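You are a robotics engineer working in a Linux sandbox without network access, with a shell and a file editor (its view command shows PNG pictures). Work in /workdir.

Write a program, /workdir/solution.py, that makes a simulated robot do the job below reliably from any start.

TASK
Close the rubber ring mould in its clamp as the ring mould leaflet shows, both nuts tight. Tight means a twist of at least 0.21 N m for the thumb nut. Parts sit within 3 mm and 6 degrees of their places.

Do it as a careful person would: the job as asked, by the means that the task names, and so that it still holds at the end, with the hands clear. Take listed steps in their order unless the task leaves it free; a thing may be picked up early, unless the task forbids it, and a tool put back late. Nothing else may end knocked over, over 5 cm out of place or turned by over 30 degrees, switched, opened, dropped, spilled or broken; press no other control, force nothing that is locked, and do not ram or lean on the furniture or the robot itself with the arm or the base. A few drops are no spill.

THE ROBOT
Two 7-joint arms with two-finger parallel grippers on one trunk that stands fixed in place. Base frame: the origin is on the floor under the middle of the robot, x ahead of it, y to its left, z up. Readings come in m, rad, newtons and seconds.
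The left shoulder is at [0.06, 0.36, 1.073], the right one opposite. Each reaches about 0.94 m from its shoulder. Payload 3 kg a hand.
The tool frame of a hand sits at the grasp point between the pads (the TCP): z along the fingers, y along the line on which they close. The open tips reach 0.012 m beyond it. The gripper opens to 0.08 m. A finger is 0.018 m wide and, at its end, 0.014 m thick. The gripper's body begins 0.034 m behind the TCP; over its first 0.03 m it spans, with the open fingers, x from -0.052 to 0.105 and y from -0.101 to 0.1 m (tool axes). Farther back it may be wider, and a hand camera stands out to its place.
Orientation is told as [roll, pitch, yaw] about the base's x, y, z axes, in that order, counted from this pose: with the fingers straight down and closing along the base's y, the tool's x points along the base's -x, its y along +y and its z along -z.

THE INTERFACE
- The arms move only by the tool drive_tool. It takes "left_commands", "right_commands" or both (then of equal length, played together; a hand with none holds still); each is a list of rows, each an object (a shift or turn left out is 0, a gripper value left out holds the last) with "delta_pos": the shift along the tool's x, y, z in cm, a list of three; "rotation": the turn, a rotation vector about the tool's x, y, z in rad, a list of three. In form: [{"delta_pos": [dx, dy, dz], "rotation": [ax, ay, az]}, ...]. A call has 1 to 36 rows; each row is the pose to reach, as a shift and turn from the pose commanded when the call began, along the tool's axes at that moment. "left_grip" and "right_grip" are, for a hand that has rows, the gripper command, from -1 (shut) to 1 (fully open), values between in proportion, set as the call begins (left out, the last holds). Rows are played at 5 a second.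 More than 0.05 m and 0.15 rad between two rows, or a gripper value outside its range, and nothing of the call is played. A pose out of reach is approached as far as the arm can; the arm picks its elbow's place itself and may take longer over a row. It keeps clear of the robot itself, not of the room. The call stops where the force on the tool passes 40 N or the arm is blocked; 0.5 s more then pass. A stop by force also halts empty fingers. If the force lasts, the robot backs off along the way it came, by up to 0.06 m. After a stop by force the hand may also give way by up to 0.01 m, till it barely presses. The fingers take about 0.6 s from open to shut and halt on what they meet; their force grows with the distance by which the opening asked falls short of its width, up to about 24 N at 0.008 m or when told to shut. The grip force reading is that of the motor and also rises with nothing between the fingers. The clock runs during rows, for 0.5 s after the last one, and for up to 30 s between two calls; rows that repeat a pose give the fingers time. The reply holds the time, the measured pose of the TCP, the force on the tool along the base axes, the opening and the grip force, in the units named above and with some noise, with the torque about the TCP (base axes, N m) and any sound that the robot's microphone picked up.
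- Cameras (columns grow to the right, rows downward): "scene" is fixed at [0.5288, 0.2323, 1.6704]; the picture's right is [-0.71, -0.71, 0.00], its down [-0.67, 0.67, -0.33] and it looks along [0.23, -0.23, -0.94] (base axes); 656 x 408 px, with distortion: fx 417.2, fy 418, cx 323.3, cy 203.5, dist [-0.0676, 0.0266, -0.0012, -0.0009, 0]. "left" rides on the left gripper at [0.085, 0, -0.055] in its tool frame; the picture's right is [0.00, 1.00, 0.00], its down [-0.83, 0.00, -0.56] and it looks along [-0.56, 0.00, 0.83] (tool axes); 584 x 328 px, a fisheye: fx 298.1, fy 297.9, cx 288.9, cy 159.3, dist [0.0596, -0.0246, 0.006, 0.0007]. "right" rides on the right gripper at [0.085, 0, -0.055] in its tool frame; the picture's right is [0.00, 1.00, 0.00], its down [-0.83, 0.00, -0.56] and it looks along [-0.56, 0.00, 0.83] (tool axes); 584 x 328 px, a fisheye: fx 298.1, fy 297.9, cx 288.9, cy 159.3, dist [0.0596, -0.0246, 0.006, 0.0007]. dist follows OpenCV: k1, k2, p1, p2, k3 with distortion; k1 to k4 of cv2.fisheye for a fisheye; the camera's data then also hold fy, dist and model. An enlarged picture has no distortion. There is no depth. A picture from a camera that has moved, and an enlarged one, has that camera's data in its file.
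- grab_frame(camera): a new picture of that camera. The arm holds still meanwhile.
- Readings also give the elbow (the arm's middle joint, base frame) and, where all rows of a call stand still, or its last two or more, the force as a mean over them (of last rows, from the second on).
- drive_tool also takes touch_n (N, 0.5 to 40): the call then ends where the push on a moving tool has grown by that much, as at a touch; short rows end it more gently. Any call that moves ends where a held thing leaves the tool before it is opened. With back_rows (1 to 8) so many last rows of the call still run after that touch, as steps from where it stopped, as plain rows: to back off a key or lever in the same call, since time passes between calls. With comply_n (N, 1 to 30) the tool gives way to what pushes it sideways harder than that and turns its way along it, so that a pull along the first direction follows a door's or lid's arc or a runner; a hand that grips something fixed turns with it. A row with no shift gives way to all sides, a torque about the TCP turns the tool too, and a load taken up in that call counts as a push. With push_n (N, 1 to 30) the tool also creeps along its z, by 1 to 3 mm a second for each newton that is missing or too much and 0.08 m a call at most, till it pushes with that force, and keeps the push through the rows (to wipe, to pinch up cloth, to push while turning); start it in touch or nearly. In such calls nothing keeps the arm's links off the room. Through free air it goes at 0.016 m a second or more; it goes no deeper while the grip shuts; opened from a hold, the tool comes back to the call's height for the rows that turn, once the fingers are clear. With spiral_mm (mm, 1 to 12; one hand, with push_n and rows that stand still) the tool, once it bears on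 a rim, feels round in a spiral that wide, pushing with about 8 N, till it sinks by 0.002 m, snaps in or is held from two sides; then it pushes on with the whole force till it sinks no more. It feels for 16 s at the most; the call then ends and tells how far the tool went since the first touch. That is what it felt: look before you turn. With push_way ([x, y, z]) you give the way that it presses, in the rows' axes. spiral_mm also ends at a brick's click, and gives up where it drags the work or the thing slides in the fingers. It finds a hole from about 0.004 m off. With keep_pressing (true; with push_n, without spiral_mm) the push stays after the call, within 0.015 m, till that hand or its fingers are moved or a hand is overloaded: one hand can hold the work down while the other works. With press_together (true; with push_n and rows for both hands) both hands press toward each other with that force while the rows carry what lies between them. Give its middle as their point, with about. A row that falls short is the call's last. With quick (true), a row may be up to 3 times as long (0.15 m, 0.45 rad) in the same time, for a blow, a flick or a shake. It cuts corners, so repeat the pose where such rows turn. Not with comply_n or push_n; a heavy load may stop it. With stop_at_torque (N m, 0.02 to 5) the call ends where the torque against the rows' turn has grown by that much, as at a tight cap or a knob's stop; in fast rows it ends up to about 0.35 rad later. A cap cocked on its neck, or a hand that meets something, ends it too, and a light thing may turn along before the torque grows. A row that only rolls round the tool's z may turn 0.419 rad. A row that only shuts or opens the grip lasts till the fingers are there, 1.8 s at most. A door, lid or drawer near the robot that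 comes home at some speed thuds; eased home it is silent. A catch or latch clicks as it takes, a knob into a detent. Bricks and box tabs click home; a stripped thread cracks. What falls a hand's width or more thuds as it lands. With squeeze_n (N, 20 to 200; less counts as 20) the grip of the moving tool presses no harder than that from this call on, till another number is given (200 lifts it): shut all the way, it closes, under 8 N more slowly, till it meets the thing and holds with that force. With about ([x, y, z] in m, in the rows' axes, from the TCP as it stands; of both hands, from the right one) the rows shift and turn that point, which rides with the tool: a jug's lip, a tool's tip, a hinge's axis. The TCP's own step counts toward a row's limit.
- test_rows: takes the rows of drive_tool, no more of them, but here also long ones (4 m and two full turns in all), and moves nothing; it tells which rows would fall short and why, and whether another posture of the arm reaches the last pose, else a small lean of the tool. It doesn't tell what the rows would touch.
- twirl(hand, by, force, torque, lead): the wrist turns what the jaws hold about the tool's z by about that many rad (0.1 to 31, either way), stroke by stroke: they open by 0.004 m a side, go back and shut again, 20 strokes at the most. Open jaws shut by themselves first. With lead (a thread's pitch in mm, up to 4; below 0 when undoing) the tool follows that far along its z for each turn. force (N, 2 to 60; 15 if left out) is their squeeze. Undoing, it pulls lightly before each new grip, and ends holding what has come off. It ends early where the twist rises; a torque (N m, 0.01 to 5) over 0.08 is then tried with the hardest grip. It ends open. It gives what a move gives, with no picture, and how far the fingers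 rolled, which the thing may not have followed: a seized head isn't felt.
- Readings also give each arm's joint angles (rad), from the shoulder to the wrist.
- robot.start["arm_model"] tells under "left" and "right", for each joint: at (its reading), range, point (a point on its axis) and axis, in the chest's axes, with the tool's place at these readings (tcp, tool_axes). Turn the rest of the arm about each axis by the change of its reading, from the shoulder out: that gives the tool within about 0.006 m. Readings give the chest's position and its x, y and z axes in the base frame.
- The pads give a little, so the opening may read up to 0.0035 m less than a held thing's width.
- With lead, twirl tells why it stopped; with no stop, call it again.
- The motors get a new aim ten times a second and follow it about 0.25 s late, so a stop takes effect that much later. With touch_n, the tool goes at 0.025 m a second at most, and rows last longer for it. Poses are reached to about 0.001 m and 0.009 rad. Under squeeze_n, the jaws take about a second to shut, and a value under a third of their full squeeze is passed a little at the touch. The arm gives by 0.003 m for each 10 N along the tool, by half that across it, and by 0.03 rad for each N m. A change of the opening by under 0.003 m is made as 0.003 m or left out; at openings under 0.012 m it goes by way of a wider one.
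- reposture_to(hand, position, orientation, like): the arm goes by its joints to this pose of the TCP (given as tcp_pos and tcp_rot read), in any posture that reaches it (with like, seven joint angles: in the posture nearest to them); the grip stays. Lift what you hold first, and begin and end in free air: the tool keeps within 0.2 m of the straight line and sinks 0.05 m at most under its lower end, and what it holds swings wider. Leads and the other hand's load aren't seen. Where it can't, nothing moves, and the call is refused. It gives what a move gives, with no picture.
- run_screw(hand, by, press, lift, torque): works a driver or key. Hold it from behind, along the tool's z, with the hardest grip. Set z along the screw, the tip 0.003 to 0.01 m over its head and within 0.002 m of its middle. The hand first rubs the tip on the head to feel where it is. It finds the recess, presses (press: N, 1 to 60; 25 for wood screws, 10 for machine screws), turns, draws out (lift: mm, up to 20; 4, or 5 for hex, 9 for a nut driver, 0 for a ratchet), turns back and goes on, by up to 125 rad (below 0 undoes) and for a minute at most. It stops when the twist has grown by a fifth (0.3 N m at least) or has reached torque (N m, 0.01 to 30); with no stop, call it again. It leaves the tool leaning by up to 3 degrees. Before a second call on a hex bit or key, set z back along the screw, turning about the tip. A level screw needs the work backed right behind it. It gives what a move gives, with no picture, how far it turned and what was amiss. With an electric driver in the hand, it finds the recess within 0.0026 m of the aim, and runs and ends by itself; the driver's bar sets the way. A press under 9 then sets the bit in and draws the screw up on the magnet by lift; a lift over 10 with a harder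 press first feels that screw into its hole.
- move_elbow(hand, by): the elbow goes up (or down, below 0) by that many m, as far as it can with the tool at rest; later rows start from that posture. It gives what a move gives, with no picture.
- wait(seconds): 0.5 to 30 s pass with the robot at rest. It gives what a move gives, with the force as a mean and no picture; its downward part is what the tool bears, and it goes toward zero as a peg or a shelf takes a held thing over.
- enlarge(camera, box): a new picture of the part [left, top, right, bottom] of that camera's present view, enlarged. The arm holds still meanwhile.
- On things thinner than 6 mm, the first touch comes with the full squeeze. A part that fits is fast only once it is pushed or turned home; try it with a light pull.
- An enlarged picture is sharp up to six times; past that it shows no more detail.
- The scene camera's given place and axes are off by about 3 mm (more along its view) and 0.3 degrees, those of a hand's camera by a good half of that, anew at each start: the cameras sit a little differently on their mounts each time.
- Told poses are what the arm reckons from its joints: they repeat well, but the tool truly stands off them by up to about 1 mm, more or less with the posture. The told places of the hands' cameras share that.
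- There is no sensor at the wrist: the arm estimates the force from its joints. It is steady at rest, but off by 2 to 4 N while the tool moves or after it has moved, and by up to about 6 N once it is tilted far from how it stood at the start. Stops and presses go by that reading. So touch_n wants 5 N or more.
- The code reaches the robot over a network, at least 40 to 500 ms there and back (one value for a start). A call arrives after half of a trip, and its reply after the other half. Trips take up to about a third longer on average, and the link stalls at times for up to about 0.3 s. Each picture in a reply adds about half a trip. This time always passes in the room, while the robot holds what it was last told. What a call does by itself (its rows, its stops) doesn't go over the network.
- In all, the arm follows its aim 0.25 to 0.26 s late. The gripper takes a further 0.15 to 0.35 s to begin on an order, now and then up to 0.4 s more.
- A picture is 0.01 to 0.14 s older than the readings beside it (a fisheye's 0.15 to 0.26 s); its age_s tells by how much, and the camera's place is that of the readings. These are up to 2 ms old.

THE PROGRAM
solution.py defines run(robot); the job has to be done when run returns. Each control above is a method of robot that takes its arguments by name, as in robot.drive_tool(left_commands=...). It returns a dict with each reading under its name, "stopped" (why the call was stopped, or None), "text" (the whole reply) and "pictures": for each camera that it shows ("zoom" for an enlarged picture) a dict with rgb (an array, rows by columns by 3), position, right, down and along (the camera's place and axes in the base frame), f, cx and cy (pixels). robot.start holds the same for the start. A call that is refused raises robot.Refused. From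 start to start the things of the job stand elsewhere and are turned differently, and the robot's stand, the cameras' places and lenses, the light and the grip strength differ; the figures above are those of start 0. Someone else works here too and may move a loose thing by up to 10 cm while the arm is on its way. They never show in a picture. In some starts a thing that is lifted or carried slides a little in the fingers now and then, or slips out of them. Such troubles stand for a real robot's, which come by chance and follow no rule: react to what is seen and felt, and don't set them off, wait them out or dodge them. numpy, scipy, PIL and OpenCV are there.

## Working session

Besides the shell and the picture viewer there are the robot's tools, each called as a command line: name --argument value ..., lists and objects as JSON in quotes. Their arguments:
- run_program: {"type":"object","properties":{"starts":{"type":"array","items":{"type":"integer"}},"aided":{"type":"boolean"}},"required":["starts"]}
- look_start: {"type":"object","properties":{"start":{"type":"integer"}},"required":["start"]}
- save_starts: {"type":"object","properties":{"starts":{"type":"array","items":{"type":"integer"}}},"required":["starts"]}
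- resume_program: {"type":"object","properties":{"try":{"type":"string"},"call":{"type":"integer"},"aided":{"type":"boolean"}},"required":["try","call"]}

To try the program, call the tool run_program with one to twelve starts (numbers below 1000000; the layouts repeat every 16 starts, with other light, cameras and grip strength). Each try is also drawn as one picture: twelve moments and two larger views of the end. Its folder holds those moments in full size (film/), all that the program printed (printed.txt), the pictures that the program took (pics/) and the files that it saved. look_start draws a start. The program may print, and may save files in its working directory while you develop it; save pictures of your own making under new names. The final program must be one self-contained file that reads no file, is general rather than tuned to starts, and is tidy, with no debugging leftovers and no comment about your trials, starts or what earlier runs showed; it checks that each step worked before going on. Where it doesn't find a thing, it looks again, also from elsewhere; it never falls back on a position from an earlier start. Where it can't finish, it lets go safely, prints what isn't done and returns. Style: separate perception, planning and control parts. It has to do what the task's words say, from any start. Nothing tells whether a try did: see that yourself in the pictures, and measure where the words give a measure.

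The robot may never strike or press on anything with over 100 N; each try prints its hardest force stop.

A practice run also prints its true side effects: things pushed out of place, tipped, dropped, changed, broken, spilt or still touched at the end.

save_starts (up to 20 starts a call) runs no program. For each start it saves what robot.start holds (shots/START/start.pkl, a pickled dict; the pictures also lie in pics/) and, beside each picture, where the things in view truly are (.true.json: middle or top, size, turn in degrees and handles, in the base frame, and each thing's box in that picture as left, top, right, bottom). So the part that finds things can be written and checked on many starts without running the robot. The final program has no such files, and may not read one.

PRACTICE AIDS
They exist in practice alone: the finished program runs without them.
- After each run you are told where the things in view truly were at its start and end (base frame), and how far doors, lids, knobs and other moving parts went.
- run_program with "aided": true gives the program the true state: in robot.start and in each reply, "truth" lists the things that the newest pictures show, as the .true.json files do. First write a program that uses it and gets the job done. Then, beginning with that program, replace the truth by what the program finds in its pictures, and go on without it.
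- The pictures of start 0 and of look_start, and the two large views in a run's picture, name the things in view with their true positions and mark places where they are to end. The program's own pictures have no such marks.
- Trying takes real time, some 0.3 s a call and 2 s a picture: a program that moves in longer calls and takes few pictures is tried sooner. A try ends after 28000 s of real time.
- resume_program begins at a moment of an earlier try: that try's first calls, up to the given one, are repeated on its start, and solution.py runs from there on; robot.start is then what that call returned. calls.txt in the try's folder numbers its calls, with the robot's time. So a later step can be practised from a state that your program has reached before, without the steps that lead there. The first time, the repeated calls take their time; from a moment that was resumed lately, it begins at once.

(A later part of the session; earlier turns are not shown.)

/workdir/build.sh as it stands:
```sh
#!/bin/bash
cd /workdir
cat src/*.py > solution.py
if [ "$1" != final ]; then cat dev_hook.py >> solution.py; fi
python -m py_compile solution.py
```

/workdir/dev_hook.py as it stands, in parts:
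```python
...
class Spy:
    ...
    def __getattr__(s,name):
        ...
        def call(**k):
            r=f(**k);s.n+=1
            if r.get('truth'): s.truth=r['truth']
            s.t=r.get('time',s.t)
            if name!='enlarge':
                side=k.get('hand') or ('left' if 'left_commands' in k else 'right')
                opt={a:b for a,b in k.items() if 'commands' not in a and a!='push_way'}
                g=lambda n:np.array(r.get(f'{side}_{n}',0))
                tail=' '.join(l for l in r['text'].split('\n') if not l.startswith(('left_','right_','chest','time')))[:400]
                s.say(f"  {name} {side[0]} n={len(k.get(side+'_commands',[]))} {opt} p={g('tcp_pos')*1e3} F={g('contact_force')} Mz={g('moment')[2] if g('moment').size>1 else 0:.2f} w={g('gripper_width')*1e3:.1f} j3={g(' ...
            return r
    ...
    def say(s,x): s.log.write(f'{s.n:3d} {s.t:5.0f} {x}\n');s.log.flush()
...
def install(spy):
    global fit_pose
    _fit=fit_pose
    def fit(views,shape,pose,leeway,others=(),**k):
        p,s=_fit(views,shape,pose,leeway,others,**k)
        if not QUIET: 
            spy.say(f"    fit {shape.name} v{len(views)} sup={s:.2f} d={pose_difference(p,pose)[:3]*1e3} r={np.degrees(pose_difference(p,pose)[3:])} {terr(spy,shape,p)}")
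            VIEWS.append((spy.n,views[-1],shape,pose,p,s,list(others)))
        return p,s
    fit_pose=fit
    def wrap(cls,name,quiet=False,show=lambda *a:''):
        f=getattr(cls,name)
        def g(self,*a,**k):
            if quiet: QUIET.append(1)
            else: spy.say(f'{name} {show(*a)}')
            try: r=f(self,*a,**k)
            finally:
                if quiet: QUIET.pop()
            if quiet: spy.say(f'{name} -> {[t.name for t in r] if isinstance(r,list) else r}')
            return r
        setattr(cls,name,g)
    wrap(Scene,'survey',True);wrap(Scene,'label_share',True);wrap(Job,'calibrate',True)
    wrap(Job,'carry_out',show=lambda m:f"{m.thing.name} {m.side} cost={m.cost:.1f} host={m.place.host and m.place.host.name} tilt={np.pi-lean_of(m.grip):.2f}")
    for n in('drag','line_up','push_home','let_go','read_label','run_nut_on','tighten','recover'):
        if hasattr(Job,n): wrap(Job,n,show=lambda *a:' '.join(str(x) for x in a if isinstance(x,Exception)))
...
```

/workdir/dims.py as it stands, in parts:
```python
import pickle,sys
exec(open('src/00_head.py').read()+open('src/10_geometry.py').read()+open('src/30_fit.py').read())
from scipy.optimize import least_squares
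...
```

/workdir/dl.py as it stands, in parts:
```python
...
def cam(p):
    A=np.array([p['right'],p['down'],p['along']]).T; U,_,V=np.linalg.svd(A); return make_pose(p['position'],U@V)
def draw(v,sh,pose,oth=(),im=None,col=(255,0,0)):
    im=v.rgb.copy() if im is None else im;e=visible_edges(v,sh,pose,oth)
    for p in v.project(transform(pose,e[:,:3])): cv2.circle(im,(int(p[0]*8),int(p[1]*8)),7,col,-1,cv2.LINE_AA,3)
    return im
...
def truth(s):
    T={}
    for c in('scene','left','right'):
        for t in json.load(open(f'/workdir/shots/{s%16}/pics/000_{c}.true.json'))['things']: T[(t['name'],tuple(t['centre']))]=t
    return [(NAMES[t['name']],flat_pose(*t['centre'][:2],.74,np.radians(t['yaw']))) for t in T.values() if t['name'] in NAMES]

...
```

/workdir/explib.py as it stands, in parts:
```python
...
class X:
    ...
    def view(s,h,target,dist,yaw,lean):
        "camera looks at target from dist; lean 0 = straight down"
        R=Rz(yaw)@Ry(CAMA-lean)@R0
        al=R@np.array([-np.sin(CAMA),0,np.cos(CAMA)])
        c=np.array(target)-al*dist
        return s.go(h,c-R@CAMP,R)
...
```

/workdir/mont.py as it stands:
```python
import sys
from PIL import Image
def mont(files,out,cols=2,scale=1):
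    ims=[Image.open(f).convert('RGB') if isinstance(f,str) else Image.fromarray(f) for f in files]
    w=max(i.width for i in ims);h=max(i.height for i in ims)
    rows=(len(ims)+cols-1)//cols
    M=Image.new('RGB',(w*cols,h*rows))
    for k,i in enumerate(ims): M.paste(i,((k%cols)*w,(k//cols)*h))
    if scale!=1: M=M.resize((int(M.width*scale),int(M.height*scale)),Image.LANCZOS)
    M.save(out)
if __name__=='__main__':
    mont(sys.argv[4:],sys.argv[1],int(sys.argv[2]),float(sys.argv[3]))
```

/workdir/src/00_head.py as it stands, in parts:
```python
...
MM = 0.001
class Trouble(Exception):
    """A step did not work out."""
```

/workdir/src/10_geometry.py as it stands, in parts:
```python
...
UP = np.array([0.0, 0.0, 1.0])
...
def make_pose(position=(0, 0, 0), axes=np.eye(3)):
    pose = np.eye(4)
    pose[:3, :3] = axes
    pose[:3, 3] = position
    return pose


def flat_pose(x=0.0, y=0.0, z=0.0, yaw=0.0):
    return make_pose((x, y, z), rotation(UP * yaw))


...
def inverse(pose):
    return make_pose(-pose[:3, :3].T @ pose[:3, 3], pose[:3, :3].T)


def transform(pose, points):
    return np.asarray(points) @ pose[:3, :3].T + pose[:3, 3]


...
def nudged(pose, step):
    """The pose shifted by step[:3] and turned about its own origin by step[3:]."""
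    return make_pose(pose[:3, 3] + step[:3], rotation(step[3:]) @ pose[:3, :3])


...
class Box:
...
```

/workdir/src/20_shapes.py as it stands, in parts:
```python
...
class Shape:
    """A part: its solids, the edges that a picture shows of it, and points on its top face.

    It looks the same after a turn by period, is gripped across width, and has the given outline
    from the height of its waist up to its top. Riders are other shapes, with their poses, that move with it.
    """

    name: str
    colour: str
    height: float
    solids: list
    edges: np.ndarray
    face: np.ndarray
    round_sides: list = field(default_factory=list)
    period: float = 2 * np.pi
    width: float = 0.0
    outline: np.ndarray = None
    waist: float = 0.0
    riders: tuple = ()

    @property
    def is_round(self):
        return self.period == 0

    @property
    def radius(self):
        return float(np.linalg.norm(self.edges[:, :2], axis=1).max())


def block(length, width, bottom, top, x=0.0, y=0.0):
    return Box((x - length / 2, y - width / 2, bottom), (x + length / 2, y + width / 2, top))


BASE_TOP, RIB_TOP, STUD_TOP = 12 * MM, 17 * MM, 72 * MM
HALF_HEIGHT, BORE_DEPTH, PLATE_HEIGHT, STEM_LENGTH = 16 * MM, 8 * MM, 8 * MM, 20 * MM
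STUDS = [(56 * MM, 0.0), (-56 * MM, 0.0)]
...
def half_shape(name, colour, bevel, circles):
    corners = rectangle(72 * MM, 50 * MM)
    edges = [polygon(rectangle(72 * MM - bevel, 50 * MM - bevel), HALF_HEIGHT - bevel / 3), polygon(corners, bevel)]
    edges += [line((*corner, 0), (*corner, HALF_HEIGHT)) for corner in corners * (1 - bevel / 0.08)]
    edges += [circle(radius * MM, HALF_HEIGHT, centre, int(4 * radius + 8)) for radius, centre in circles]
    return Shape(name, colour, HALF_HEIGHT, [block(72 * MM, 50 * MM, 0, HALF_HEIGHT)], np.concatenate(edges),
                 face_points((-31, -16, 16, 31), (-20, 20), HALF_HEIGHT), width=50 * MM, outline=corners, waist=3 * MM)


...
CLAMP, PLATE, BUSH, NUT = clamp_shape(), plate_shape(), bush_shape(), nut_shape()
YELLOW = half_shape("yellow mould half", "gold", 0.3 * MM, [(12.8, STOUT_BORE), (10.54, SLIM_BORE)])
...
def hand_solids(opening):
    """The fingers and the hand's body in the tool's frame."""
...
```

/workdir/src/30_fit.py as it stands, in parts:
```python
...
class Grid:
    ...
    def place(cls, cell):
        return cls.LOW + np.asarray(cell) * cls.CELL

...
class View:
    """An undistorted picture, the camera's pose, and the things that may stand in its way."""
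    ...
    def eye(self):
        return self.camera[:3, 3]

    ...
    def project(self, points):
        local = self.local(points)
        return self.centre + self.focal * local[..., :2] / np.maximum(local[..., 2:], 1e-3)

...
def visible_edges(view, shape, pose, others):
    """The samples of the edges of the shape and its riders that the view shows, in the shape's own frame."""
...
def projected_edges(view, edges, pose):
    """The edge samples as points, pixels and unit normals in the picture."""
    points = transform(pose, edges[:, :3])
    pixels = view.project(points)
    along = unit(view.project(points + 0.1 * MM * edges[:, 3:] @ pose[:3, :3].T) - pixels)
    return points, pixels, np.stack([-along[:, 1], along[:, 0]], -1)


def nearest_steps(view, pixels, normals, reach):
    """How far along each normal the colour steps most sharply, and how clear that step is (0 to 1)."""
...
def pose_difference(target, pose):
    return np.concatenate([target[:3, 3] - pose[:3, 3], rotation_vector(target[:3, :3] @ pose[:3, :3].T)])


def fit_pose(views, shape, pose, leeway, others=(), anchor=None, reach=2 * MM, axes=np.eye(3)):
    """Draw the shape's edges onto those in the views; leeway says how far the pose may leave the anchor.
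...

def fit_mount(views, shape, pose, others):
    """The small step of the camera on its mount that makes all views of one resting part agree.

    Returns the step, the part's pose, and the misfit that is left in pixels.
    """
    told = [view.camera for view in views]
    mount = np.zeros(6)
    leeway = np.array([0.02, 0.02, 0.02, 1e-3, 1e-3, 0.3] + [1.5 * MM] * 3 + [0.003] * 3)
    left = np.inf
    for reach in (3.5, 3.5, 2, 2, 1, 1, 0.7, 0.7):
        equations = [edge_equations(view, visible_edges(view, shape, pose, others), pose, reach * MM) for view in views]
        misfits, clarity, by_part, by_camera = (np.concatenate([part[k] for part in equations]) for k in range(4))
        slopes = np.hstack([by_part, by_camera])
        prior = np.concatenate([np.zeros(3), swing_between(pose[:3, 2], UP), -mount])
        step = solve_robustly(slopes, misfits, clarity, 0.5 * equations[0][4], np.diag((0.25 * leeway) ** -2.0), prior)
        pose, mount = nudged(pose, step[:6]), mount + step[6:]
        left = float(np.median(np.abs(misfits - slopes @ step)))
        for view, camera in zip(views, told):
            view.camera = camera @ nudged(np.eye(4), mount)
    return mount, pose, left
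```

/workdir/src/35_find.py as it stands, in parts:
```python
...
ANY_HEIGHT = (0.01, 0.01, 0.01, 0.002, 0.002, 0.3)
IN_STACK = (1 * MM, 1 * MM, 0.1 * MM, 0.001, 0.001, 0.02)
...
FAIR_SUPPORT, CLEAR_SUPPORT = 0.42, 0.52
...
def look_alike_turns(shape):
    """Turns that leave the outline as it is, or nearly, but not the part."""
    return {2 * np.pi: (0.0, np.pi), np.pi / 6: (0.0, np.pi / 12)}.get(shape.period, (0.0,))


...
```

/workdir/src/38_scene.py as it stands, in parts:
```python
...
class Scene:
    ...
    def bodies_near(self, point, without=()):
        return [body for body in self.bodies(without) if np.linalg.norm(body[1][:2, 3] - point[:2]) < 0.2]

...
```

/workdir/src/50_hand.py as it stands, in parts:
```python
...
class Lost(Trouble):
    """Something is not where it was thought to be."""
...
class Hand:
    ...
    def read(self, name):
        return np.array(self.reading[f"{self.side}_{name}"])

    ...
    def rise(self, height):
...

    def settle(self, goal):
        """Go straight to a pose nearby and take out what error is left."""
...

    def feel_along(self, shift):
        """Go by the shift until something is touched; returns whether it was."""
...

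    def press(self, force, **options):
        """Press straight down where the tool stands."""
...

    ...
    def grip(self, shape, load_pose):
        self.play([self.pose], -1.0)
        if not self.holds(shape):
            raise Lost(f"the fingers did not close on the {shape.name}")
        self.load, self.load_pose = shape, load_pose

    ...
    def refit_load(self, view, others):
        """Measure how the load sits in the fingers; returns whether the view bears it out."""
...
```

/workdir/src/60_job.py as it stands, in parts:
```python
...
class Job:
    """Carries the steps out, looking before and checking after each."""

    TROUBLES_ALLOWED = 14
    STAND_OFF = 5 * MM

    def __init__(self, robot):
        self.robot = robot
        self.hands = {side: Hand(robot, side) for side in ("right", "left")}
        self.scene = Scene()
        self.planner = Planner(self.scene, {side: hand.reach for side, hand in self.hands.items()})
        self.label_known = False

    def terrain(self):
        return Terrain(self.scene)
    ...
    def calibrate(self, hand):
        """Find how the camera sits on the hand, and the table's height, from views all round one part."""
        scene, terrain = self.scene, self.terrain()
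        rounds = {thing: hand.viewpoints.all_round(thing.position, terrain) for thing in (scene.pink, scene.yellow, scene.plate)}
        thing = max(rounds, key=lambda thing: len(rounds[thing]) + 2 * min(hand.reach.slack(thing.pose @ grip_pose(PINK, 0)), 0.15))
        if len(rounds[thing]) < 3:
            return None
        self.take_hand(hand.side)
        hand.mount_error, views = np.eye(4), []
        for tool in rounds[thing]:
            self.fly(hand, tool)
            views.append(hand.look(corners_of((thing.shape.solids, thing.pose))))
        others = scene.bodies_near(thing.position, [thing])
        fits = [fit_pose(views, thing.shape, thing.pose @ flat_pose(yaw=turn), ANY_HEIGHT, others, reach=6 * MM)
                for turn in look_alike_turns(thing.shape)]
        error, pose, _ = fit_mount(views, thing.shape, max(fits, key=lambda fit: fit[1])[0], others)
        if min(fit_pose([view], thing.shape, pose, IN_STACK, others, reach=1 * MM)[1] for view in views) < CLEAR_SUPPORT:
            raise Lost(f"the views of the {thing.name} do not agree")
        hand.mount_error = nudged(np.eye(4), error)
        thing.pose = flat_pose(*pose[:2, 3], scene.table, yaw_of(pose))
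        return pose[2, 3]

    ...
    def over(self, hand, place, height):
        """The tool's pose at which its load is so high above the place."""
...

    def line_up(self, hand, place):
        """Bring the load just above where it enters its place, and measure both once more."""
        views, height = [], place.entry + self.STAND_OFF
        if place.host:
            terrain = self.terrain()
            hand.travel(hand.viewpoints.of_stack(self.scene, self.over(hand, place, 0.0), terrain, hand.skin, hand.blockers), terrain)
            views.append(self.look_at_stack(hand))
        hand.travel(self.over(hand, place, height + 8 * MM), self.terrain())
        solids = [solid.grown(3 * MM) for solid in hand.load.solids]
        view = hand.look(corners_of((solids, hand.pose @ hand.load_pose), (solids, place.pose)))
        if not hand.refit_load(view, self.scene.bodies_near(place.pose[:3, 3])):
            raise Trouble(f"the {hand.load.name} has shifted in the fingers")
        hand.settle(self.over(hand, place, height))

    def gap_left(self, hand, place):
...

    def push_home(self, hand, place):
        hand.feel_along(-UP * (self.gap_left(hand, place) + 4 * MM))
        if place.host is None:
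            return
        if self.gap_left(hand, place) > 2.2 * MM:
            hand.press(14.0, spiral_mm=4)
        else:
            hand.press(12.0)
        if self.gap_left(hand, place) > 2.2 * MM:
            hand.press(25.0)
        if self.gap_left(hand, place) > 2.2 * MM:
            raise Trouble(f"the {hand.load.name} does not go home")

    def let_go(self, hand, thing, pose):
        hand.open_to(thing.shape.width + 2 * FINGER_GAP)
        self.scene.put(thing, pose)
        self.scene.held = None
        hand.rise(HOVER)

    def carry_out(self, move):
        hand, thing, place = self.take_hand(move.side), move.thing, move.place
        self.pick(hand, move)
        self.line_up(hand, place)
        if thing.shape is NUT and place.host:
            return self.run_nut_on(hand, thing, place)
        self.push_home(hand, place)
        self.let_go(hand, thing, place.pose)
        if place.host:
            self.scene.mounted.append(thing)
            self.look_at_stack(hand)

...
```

View /workdir/v/a.png

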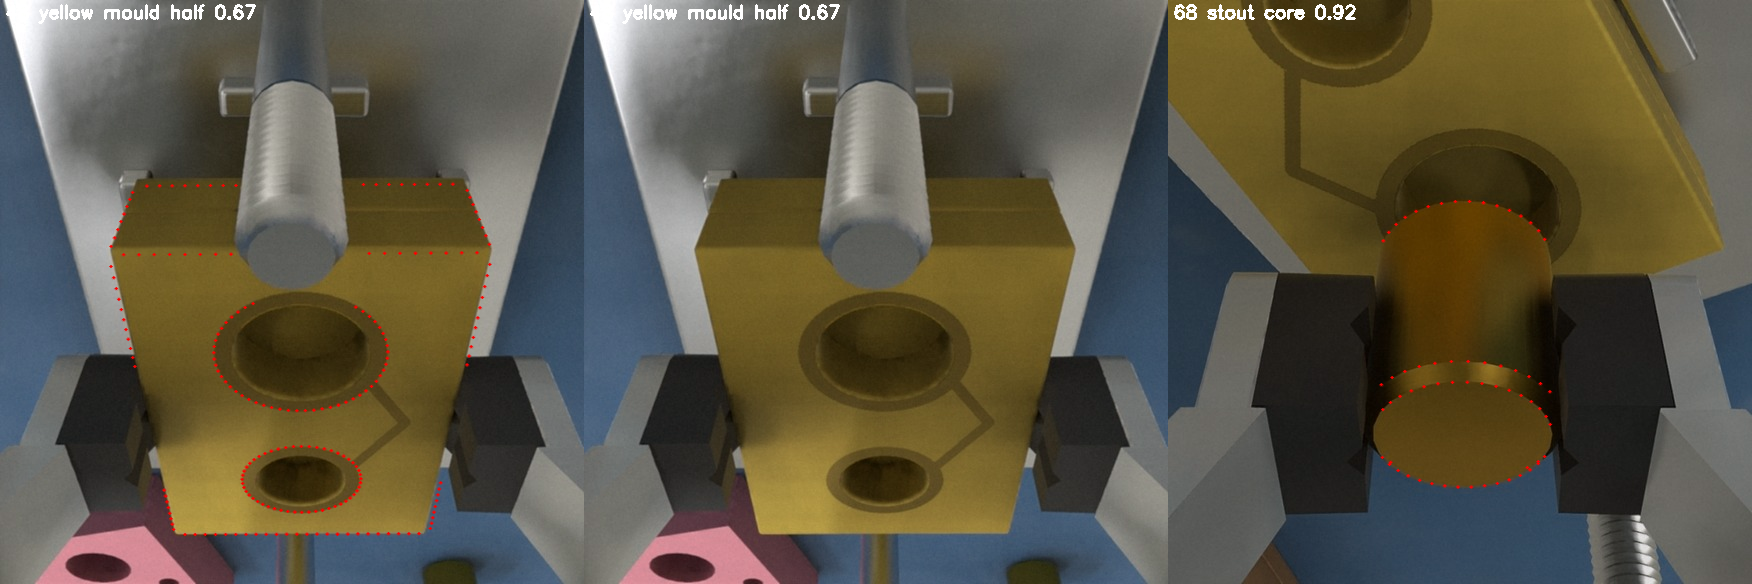

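```bash
cd /workdir && cat > /tmp/sq.py <<'E'
exec(open('/workdir/dl.py').read())
from scipy.optimize import least_squares
F=pickle.load(open('runs/010_start2/fits.pkl','rb'))
e=[e for e in F if e['n']==48][0]
rgb=cv2.imdecode(e['jpg'],1)
v=View(dict(rgb=rgb,f=e['f'][0],fy=e['f'][1],cx=e['c'][0],cy=e['c'][1]),e['camera'],[])
ed=visible_edges(v,YELLOW,e['p'],[])
keep=np.array([np.linalg.norm(e['px']-p,axis=1).min()<0.5 for p in v.project(transform(e['p'],ed[:,:3]))]);ed=ed[keep]
def model(x):
    E=ed.copy();E[:,:3]=(E[:,:3]-(0,0,.008))*(1+x[6:9])+(0,0,.008)
    return E,e['p0']@nudged(np.eye(4),x[:6])
for zs in (1e-4,1e-3):
  x=np.zeros(9);x[6:]=(.015,-.035,.015)
  for reach in(10,8,5,4,3,3):
    E,P=model(x);pts,px,n=projected_edges(v,E,P);m,c=nearest_steps(v,px,n,reach);tg=px+m[:,None]*n
    def r(x):
        E,P=model(x);return np.r_[c*((v.project(transform(P,E[:,:3]))-tg)*n).sum(1),x[2]/zs]
    s=least_squares(r,x,loss='cauchy',x_scale=1e-3);x=s.x
  print(x[:3]*1e3,np.degrees(x[3:6]),x[6:]*100,np.median(abs(s.fun)),np.mean(abs(s.fun)<1))
E
python /tmp/sq.py; grep -n "grip" runs/010_start2/calls.txt | head -5; head -c 1500 runs/010_start2/calls.txt
```

```text
[1.13 0.49 0.  ] [ 0.18 -0.16 -0.07] [-1.59 -5.59  0.5 ] 0.37855975968521705 0.990521327014218
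[1.13 0.49 0.  ] [ 0.18 -0.16 -0.07] [-1.59 -5.59  0.5 ] 0.3786649018307642 0.990521327014218
1 2.6 s drive_tool
2 4.8 s drive_tool
3 5.0 s enlarge
4 7.3 s drive_tool
5 7.6 s enlarge
6 11.3 s drive_tool
7 14.3 s drive_tool
8 14.6 s enlarge
9 16.9 s drive_tool
10 17.1 s enlarge
11 33.8 s drive_tool
12 34.0 s enlarge
13 37.9 s drive_tool
14 38.1 s enlarge
15 41.0 s drive_tool
16 41.2 s enlarge
17 44.1 s drive_tool
18 44.4 s enlarge
19 48.3 s drive_tool
20 48.5 s enlarge
21 52.8 s drive_tool
22 56.6 s drive_tool
23 56.9 s enlarge
24 60.8 s drive_tool
25 61.0 s enlarge
26 63.9 s drive_tool
27 64.1 s enlarge
28 67.0 s drive_tool
29 67.2 s enlarge
30 71.1 s drive_tool
31 71.3 s enlarge
32 79.0 s drive_tool
33 80.2 s drive_tool
34 86.2 s drive_tool
35 86.5 s enlarge
36 93.8 s drive_tool
37 94.8 s drive_tool
38 95.0 s enlarge
39 97.0 s drive_tool
40 97.9 s drive_tool
41 98.8 s drive_tool
42 100.3 s drive_tool
43 102.1 s drive_tool
44 103.2 s drive_tool
45 107.7 s drive_tool
46 107.9 s enlarge
47 110.2 s drive_tool
48 110.5 s enlarge
49 111.5 s drive_tool
50 112.5 s drive_tool
51 113.4 s drive_tool
52 114.8 s drive_tool
53 132.2 s drive_tool
54 134.3 s drive_tool
55 136.3 s drive_tool
56 136.7 s enlarge
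57 141.0 s drive_tool
58 145.0 s drive_tool
59 145.3 s enlarge
60 146.7 s drive_tool
61 147.6 s drive_tool
62 149.2 s drive_tool
63 150.5 s drive_tool
64 151.7 s drive_tool
65 154.3 s drive_tool
66 154.6 s enlarge
67 156.5 s drive_tool
68 156.8 s enlarge
69 157.9 s drive_tool
70 158.8 s drive_tool
71 159.7 s drive_tool
72 161.0 s drive_tool
73 169.5 s drive_tool
74 171.2 s driv
```

```bash
cd /workdir && ls runs/010_start7/pics; cat runs/010_start7/pics/013_zoom.json 2>/dev/null | head -c 900; cat mont.py
```

```text
000_left.json
000_left.png
000_right.json
000_right.png
000_scene.json
000_scene.png
003_zoom.json
003_zoom.png
006_zoom.json
006_zoom.png
010_zoom.json
010_zoom.png
012_zoom.json
012_zoom.png
016_zoom.json
016_zoom.png
019_zoom.json
019_zoom.png
021_zoom.json
021_zoom.png
024_zoom.json
024_zoom.png
026_zoom.json
026_zoom.png
import sys
from PIL import Image
def mont(files,out,cols=2,scale=1):
    ims=[Image.open(f).convert('RGB') if isinstance(f,str) else Image.fromarray(f) for f in files]
    w=max(i.width for i in ims);h=max(i.height for i in ims)
    rows=(len(ims)+cols-1)//cols
    M=Image.new('RGB',(w*cols,h*rows))
    for k,i in enumerate(ims): M.paste(i,((k%cols)*w,(k//cols)*h))
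    if scale!=1: M=M.resize((int(M.width*scale),int(M.height*scale)),Image.LANCZOS)
    M.save(out)
if __name__=='__main__':
    mont(sys.argv[4:],sys.argv[1],int(sys.argv[2]),float(sys.argv[3]))
```

```bash
cd /workdir && cat >> dl.py <<'E'
CAM_ON_TOOL=make_pose((0.085,0,-0.055),Rotation.from_matrix(np.array([[0,1,0],[-.829,0,-.559],[-.559,0,.829]]).T).as_matrix())
def run_views(run,width=0.08):
    out=[]
    for f in sorted(glob.glob(f'/workdir/runs/{run}/pics/*_zoom.png')):
        j=json.load(open(f[:-3]+'json'));j['rgb']=cv2.imread(f)[...,::-1]
        c=cam(j);out.append(View(j,c,[(hand_solids(width),c@inverse(CAM_ON_TOOL))]))
    return out
E
python - <<'E'
import json,glob
f=sorted(glob.glob('/workdir/runs/010_start7/pics/*_zoom.json'))[5];print(json.load(open(f)))
exec(open('/workdir/dl.py').read())
V=run_views('010_start7')[4:]
T=truth(7);P=[p for s,p in T if s is YELLOW][0];oth=[(s.solids,p) for s,p in T if s is not YELLOW]
fits=[fit_pose(V,YELLOW,P@flat_pose(yaw=t),ANY_HEIGHT,oth,reach=6*MM) for t in(0,np.pi)];print([f[1] for f in fits])
err,pose,left=fit_mount(V,YELLOW,max(fits,key=lambda f:f[1])[0],oth);print(err*1e3,left,pose_difference(pose,P)*1e3)
print([fit_pose([v],YELLOW,pose,IN_STACK,oth,reach=1*MM)[1] for v in V])
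mont([draw(v,YELLOW,pose,oth) for v in V],'/workdir/v/a.png',3,.9)
E
```

```text
{'position': [0.6063, 0.0811, 0.896], 'right': [0.8057, -0.5922, 0.006], 'down': [-0.4902, -0.6611, 0.568], 'along': [-0.3324, -0.4606, -0.823], 'f': 1001.6, 'cx': 287.8, 'cy': 292.9, 'age_s': 0.225}
[0.18578210473060608, 0.22059866786003113]
[ 0.65  1.93  2.11 -0.49  0.49 -0.05] 0.7208418007613377 [   -0.19     0.2      0.71     0.      -0.   -3132.45]
[0.6980581879615784, 0.6762820482254028, 0.4904943108558655, 0.6865200400352478, 0.6595205664634705]
```

View /workdir/v/a.png

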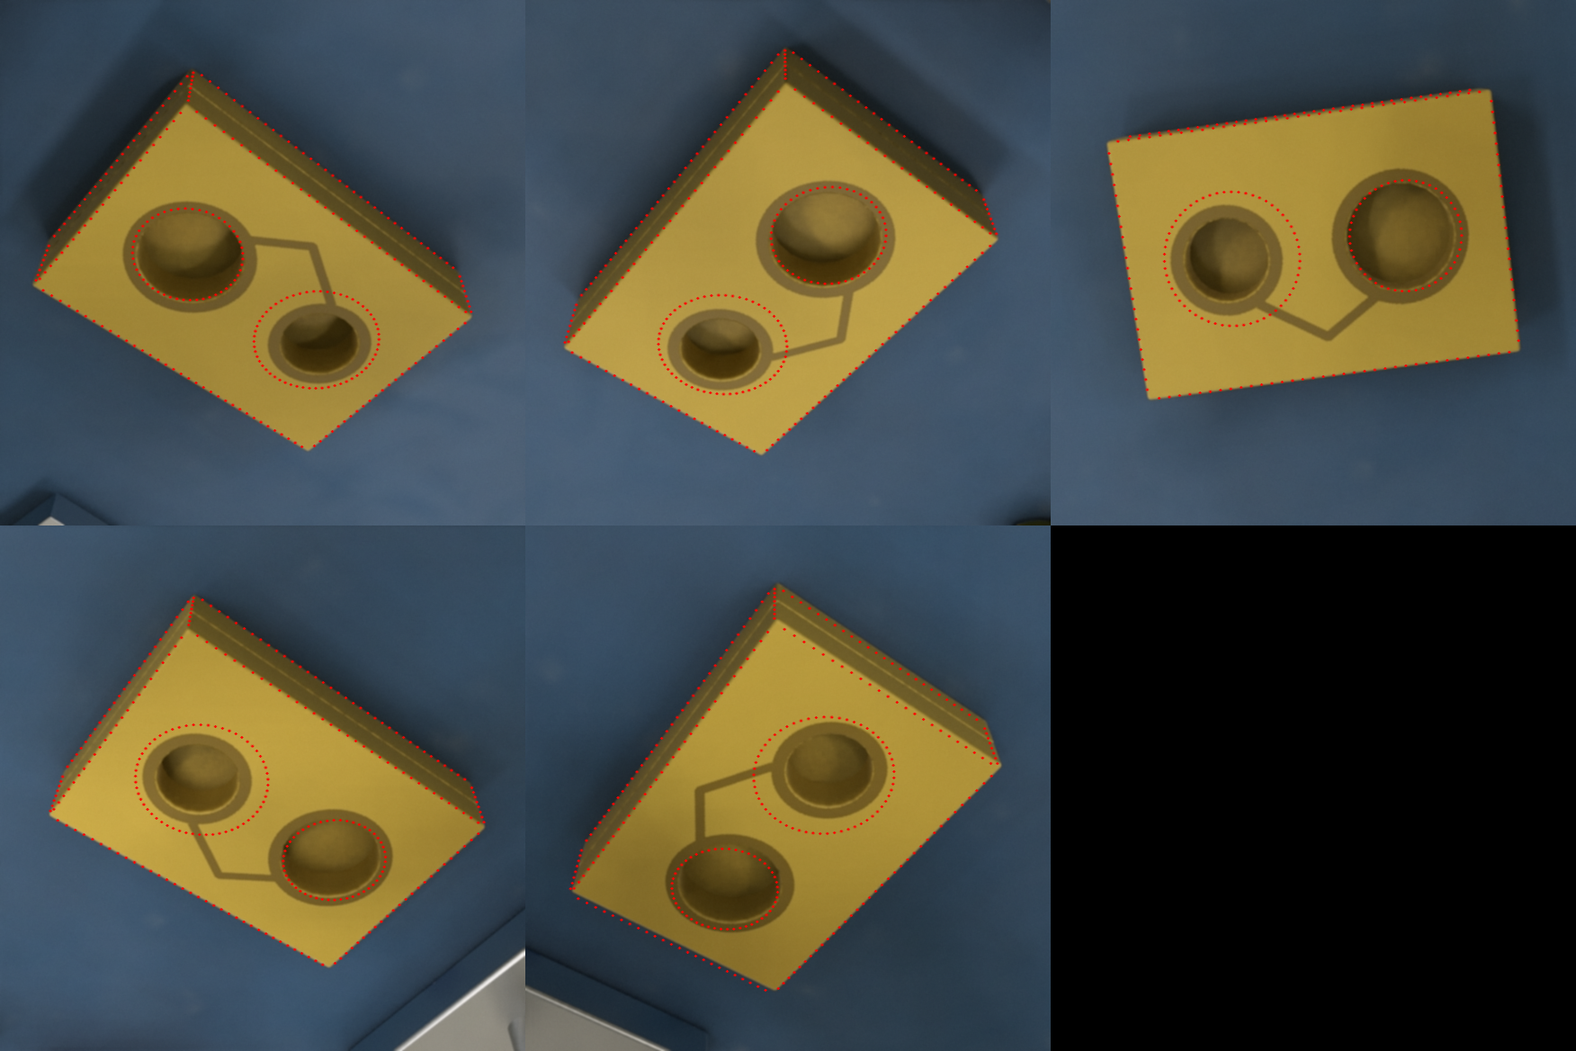

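```bash
cd /workdir && python - <<'E'
import re
def sub(f,a,b):
    s=open(f).read();assert s.count(a)==1,(f,a,s.count(a));open(f,'w').write(s.replace(a,b))
sub('src/20_shapes.py','''    riders: tuple = ()

''','''    riders: tuple = ()
    soft: bool = False

''')
sub('src/20_shapes.py','''        return float(np.linalg.norm(self.edges[:, :2], axis=1).max())
''','''        return float(np.linalg.norm(self.edges[:, :2], axis=1).max())

    def squeezed_to(self, opening):
        """The shape as it is between the fingers: a rubber block gets narrower."""
        if not self.soft:
            return self
        scale = np.array([1, opening / self.width, 1])
        return replace(self, edges=self.edges * np.tile(scale, 2), solids=[Box(box.low * scale, box.high * scale) for box in self.solids])
''')
sub('src/20_shapes.py','width=50 * MM, outline=corners, waist=3 * MM)','width=50 * MM, outline=corners, waist=3 * MM, soft=True)')
sub('src/50_hand.py','self.load, self.load_pose = shape, load_pose','self.load, self.load_pose = shape.squeezed_to(self.opening), load_pose')
sub('src/30_fit.py','''def fit_mount(views, shape, pose, others):
    """The small step of the camera on its mount that makes all views of one resting part agree.

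    Returns the step, the part's pose, and the misfit that is left in pixels.
    """
    told = [view.camera for view in views]
    mount = np.zeros(6)
    leeway = np.array([0.02, 0.02, 0.02, 1e-3, 1e-3, 0.3] + [1.5 * MM] * 3 + [0.003] * 3)
    left = np.inf
''','''def fit_mount(views, shape, pose, others):
    """The small shift and turn of the camera on its mount that makes all views of one resting part agree.

    Returns it with the part's pose and the support that the views then give.
    """
    views, told = [copy.copy(view) for view in views], [view.camera for view in views]
    pose = fit_pose(views, shape, pose, ANY_HEIGHT, others, reach=6 * MM)[0]
    mount = np.zeros(6)
    leeway = np.array([0.02, 0.02, 0.02, 1e-3, 1e-3, 0.3] + [1.5 * MM] * 3 + [0.003] * 3)
''')
sub('src/30_fit.py','''        left = float(np.median(np.abs(misfits - slopes @ step)))
''','')
sub('src/30_fit.py','''    return mount, pose, left
''','''    return nudged(np.eye(4), mount), pose, np.median([fit_pose([view], shape, pose, ANY_HEIGHT, others)[1] for view in views])
''')
sub('src/60_job.py','''        fits = [fit_pose(views, thing.shape, thing.pose @ flat_pose(yaw=turn), ANY_HEIGHT, others, reach=6 * MM)
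                for turn in look_alike_turns(thing.shape)]
        error, pose, _ = fit_mount(views, thing.shape, max(fits, key=lambda fit: fit[1])[0], others)
        if min(fit_pose([view], thing.shape, pose, IN_STACK, others, reach=1 * MM)[1] for view in views) < CLEAR_SUPPORT:
            raise Lost(f"the views of the {thing.name} do not agree")
        hand.mount_error = nudged(np.eye(4), error)
''','''        fits = [fit_mount(views, thing.shape, thing.pose @ flat_pose(yaw=turn), others) for turn in look_alike_turns(thing.shape)]
        error, pose, support = max(fits, key=lambda fit: fit[2])
        if support < CLEAR_SUPPORT or np.linalg.norm(error[:3, 3]) > 7 * MM:
            raise Lost(f"the views of the {thing.name} do not agree")
        hand.mount_error = error
''')
sub('src/60_job.py','''        if not hand.refit_load(view, self.scene.bodies_near(place.pose[:3, 3])):
            raise Trouble(f"the {hand.load.name} has shifted in the fingers")
        hand.settle(self.over(hand, place, height))
''','''        if not hand.refit_load(view, self.scene.bodies_near(place.pose[:3, 3])):
            raise Trouble(f"the {hand.load.name} has shifted in the fingers")
''')
s=open('src/60_job.py').read()
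a=s.index('    def push_home');b=s.index('    def let_go')
s=s[:a]+'''    def is_home(self, hand, place):
        return self.gap_left(hand, place) < 2.5 * MM

    def push_home(self, hand, place):
        """Lower the load into its place; where it catches, feel round for the way in or try a little to the side."""
        for shift in self.SIDE_STEPS:
            aside = replace(place, offset=place.offset @ flat_pose(*np.multiply(shift, MM)))
            hand.settle(self.over(hand, aside, place.entry + 3 * MM))
            hand.feel_along(-UP * (self.gap_left(hand, place) + 4 * MM))
            if place.host is None:
                return
            hand.press(12.0)
            if not self.is_home(hand, place) and not hand.load.soft:
                hand.press(14.0, spiral_mm=3)
            if not self.is_home(hand, place) and self.gap_left(hand, place) < place.entry - 3 * MM:
                hand.press(25.0)
            if self.is_home(hand, place):
                return
            hand.rise(place.entry + 5 * MM - self.gap_left(hand, place))
        raise Trouble(f"the {hand.load.name} does not go home")

'''+s[b:]
s=s.replace('''    STAND_OFF = 5 * MM
''','''    STAND_OFF = 5 * MM
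    SIDE_STEPS = ((0, 0), (1.4, 0), (-1.4, 0), (0, 1.6), (0, -1.6))
''')
s=s.replace('''        if thing.shape is NUT and place.host:
''','''        if thing.shape is NUT and place.host:
            hand.settle(self.over(hand, place, place.entry + 3 * MM))
''')
open('src/60_job.py','w').write(s)
sub('dev_hook.py',"if not l.startswith(('left_','right_','chest','time'))","if not l.startswith(('left_','right_','chest','time')) and 'joints allow' not in l")
sub('dev_hook.py',"""j7={g('joint angles')[6]:.2f} |""","""j7={g('joint angles')[6]:.2f} ez={g('elbow')[2]:.2f} |""")
sub('dev_hook.py',"""opt={a:b for a,b in k.items()""","""opt={a:(round(b,2) if isinstance(b,float) else b) for a,b in k.items()""")
sub('dev_hook.py','''    wrap(Job,'carry_out',''','''    _gap=Job.is_home
    def is_home(self,hand,place):
        spy.say(f'    gap {self.gap_left(hand,place)*1e3:.1f}');return _gap(self,hand,place)
    Job.is_home=is_home
    wrap(Job,'carry_out',''')
E
./build.sh
```

```text
(no output)
```

run_program --starts '[2,7]' --aided true

```text
start 2: the program ran to its end; ended at 215 s after 107 calls; force stops 0; side effects: mould upper is still touched; picture: runs/011_start2/film.png
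truly, at the start (base frame, m): mould clamp middle [0.579, 0.035, 0.776], turned 106.0 degrees; yellow mould half middle [0.528, 0.251, 0.748], turned -147.0 degrees; pink mould half middle [0.561, -0.114, 0.748], turned 122.0 degrees; pressure plate middle [0.429, 0.04, 0.744], turned -86.0 degrees; slim brass core middle [0.694, 0.099, 0.751], turned -44.0 degrees; stout brass core middle [0.678, -0.107, 0.751], turned -40.0 degrees; brass sprue bush middle [0.689, 0.057, 0.757], turned -16.0 degrees; thumb nut middle [0.472, -0.084, 0.747], turned 164.0 degrees; thumb nut middle [0.445, 0.262, 0.747], turned -129.0 degrees; black case middle [0.53, 0.36, 0.749], turned -94.0 degrees; bush block middle [0.67, 0.19, 0.75], turned -90.0 degrees; orange case middle [0.62, 0.355, 0.749], turned -82.0 degrees; white card box right front ear middle [0.483, 0.442, 0.741], turned to -0.0 degrees (shut 90.0, open 0.0); white card box right side middle [0.568, 0.442, 0.741], turned to 0.0 degrees (shut 90.0, open 0.0); white card box right back ear middle [0.651, 0.442, 0.741], turned to 0.0 degrees (shut 90.0, open 0.0); ring mould leaflet middle [0.881, 0.103, 0.873], turned -84.0 degrees
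truly, at the end (base frame, m): mould clamp middle [0.579, 0.035, 0.776], turned 106.0 degrees; yellow mould half middle [0.58, 0.035, 0.76], turned 105.0 degrees; pink mould half middle [0.58, 0.035, 0.799], turned 105.0 degrees; pressure plate middle [0.429, 0.04, 0.744], turned -86.0 degrees; slim brass core middle [0.584, 0.019, 0.771], turned 16.0 degrees; stout brass core middle [0.576, 0.051, 0.771], turned -40.0 degrees; brass sprue bush middle [0.689, 0.057, 0.757], turned -16.0 degrees; thumb nut middle [0.472, -0.084, 0.747], turned 164.0 degrees; thumb nut middle [0.445, 0.262, 0.747], turned -129.0 degrees; bush block middle [0.67, 0.19, 0.75], turned -90.0 degrees; ring mould leaflet middle [0.881, 0.103, 0.873], turned -84.0 degrees; orange case middle [0.62, 0.355, 0.749], turned -82.0 degrees; black case middle [0.53, 0.36, 0.749], turned -94.0 degrees; white card box inner wall middle [0.436, 0.55, 0.741], turned to 0.0 degrees (shut 90.0, open 0.0); white card box wall top middle [0.46, 0.55, 0.741], turned to -0.0 degrees (shut 90.0, open 0.0); white card box front wall middle [0.485, 0.55, 0.741], turned to -0.0 degrees (shut 90.0, open 0.0)
truly, parts that move: white card box right front ear turns from 90 (shut) to 0 (open) degrees: -0 at the start, -0 to -0 on the way, -0 at the end; white card box right side turns from 90 (shut) to 0 (open) degrees: 0 at the start, 0 to 0 on the way, 0 at the end; white card box right back ear turns from 90 (shut) to 0 (open) degrees: 0 at the start, 0 to 0 on the way, 0 at the end; white card box inner wall turns from 90 (shut) to 0 (open) degrees: 0 at the start, 0 to 0 on the way, 0 at the end; white card box wall top turns from 90 (shut) to 0 (open) degrees: -0 at the start, -0 to -0 on the way, -0 at the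 end; white card box front wall turns from 90 (shut) to 0 (open) degrees: -0 at the start, -0 to -0 on the way, -0 at the end; white card box left front ear turns from 90 (shut) to 0 (open) degrees: -0 at the start, -0 to -0 on the way, -0 at the end; white card box right lid wing turns from 90 (shut) to 0 (open) degrees: 0 at the start, 0 to 0 on the way, 0 at the end
EXC Trouble('the pink mould half has shifted in the fingers')

start 7: the program ran to its end; ended at 105 s after 47 calls; force stops 0; side effects: mould lower is still touched; picture: runs/011_start7/film.png
truly, at the start (base frame, m): mould clamp middle [0.688, 0.02, 0.776], turned -165.0 degrees; yellow mould half middle [0.543, -0.004, 0.748], turned 15.0 degrees; pink mould half middle [0.62, -0.116, 0.748], turned -41.0 degrees; pressure plate middle [0.475, 0.147, 0.744], turned -81.0 degrees; slim brass core middle [0.458, 0.262, 0.751], turned -91.0 degrees; stout brass core middle [0.543, -0.119, 0.751], turned 146.0 degrees; brass sprue bush middle [0.71, 0.204, 0.757], turned 140.0 degrees; thumb nut middle [0.471, -0.136, 0.747], turned -5.0 degrees; thumb nut middle [0.745, -0.182, 0.747], turned 157.0 degrees; black case middle [0.53, 0.31, 0.749], turned -94.0 degrees; orange case middle [0.62, 0.305, 0.749], turned -82.0 degrees; white card box right front ear middle [0.483, 0.392, 0.741], turned to -0.0 degrees (shut 90.0, open 0.0); white card box right side middle [0.568, 0.392, 0.741], turned to 0.0 degrees (shut 90.0, open 0.0); bush block middle [0.67, 0.14, 0.75], turned -90.0 degrees; white card box right back ear middle [0.651, 0.392, 0.741], turned to 0.0 degrees (shut 90.0, open 0.0); white card box front wall middle [0.485, 0.5, 0.741], turned to -0.0 degrees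 (shut 90.0, open 0.0)
truly, at the end (base frame, m): mould clamp middle [0.688, 0.02, 0.776], turned -165.0 degrees; yellow mould half middle [0.687, 0.02, 0.773], turned -165.0 degrees; pink mould half middle [0.62, -0.116, 0.748], turned -41.0 degrees; pressure plate middle [0.475, 0.147, 0.744], turned -81.0 degrees; slim brass core middle [0.458, 0.262, 0.751], turned -91.0 degrees; stout brass core middle [0.543, -0.119, 0.751], turned 146.0 degrees; brass sprue bush middle [0.71, 0.204, 0.757], turned 140.0 degrees; thumb nut middle [0.471, -0.136, 0.747], turned -5.0 degrees; thumb nut middle [0.745, -0.182, 0.747], turned 157.0 degrees; bush block middle [0.67, 0.14, 0.75], turned -90.0 degrees; ring mould leaflet middle [0.919, 0.016, 0.873], turned -87.0 degrees; orange case middle [0.62, 0.305, 0.749], turned -82.0 degrees; black case middle [0.53, 0.31, 0.749], turned -94.0 degrees; white card box right back ear middle [0.651, 0.392, 0.741], turned to 0.0 degrees (shut 90.0, open 0.0); white card box right lid wing middle [0.732, 0.402, 0.741], turned to 0.0 degrees (shut 90.0, open 0.0); white card box right side middle [0.568, 0.392, 0.741], turned to 0.0 degrees (shut 90.0, open 0.0)
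truly, parts that move: white card box right front ear turns from 90 (shut) to 0 (open) degrees: -0 at the start, -0 to -0 on the way, -0 at the end; white card box right side turns from 90 (shut) to 0 (open) degrees: 0 at the start, 0 to 0 on the way, 0 at the end; white card box right back ear turns from 90 (shut) to 0 (open) degrees: 0 at the start, 0 to 0 on the way, 0 at the end; white card box front wall turns from 90 (shut) to 0 (open) degrees: -0 at the start, -0 to -0 on the way, -0 at the end; white card box inner wall turns from 90 (shut) to 0 (open) degrees: 0 at the start, 0 to 0 on the way, 0 at the end; white card box wall top turns from 90 (shut) to 0 (open) degrees: -0 at the start, -0 to -0 on the way, -0 at the end; white card box left front ear turns from 90 (shut) to 0 (open) degrees: -0 at the start, -0 to -0 on the way, -0 at the end; white card box left side turns from 90 (shut) to 0 (open) degrees: 0 at the start, 0 to 0 on the way, 0 at the end
EXC Trouble('the yellow mould half has shifted in the fingers')
```

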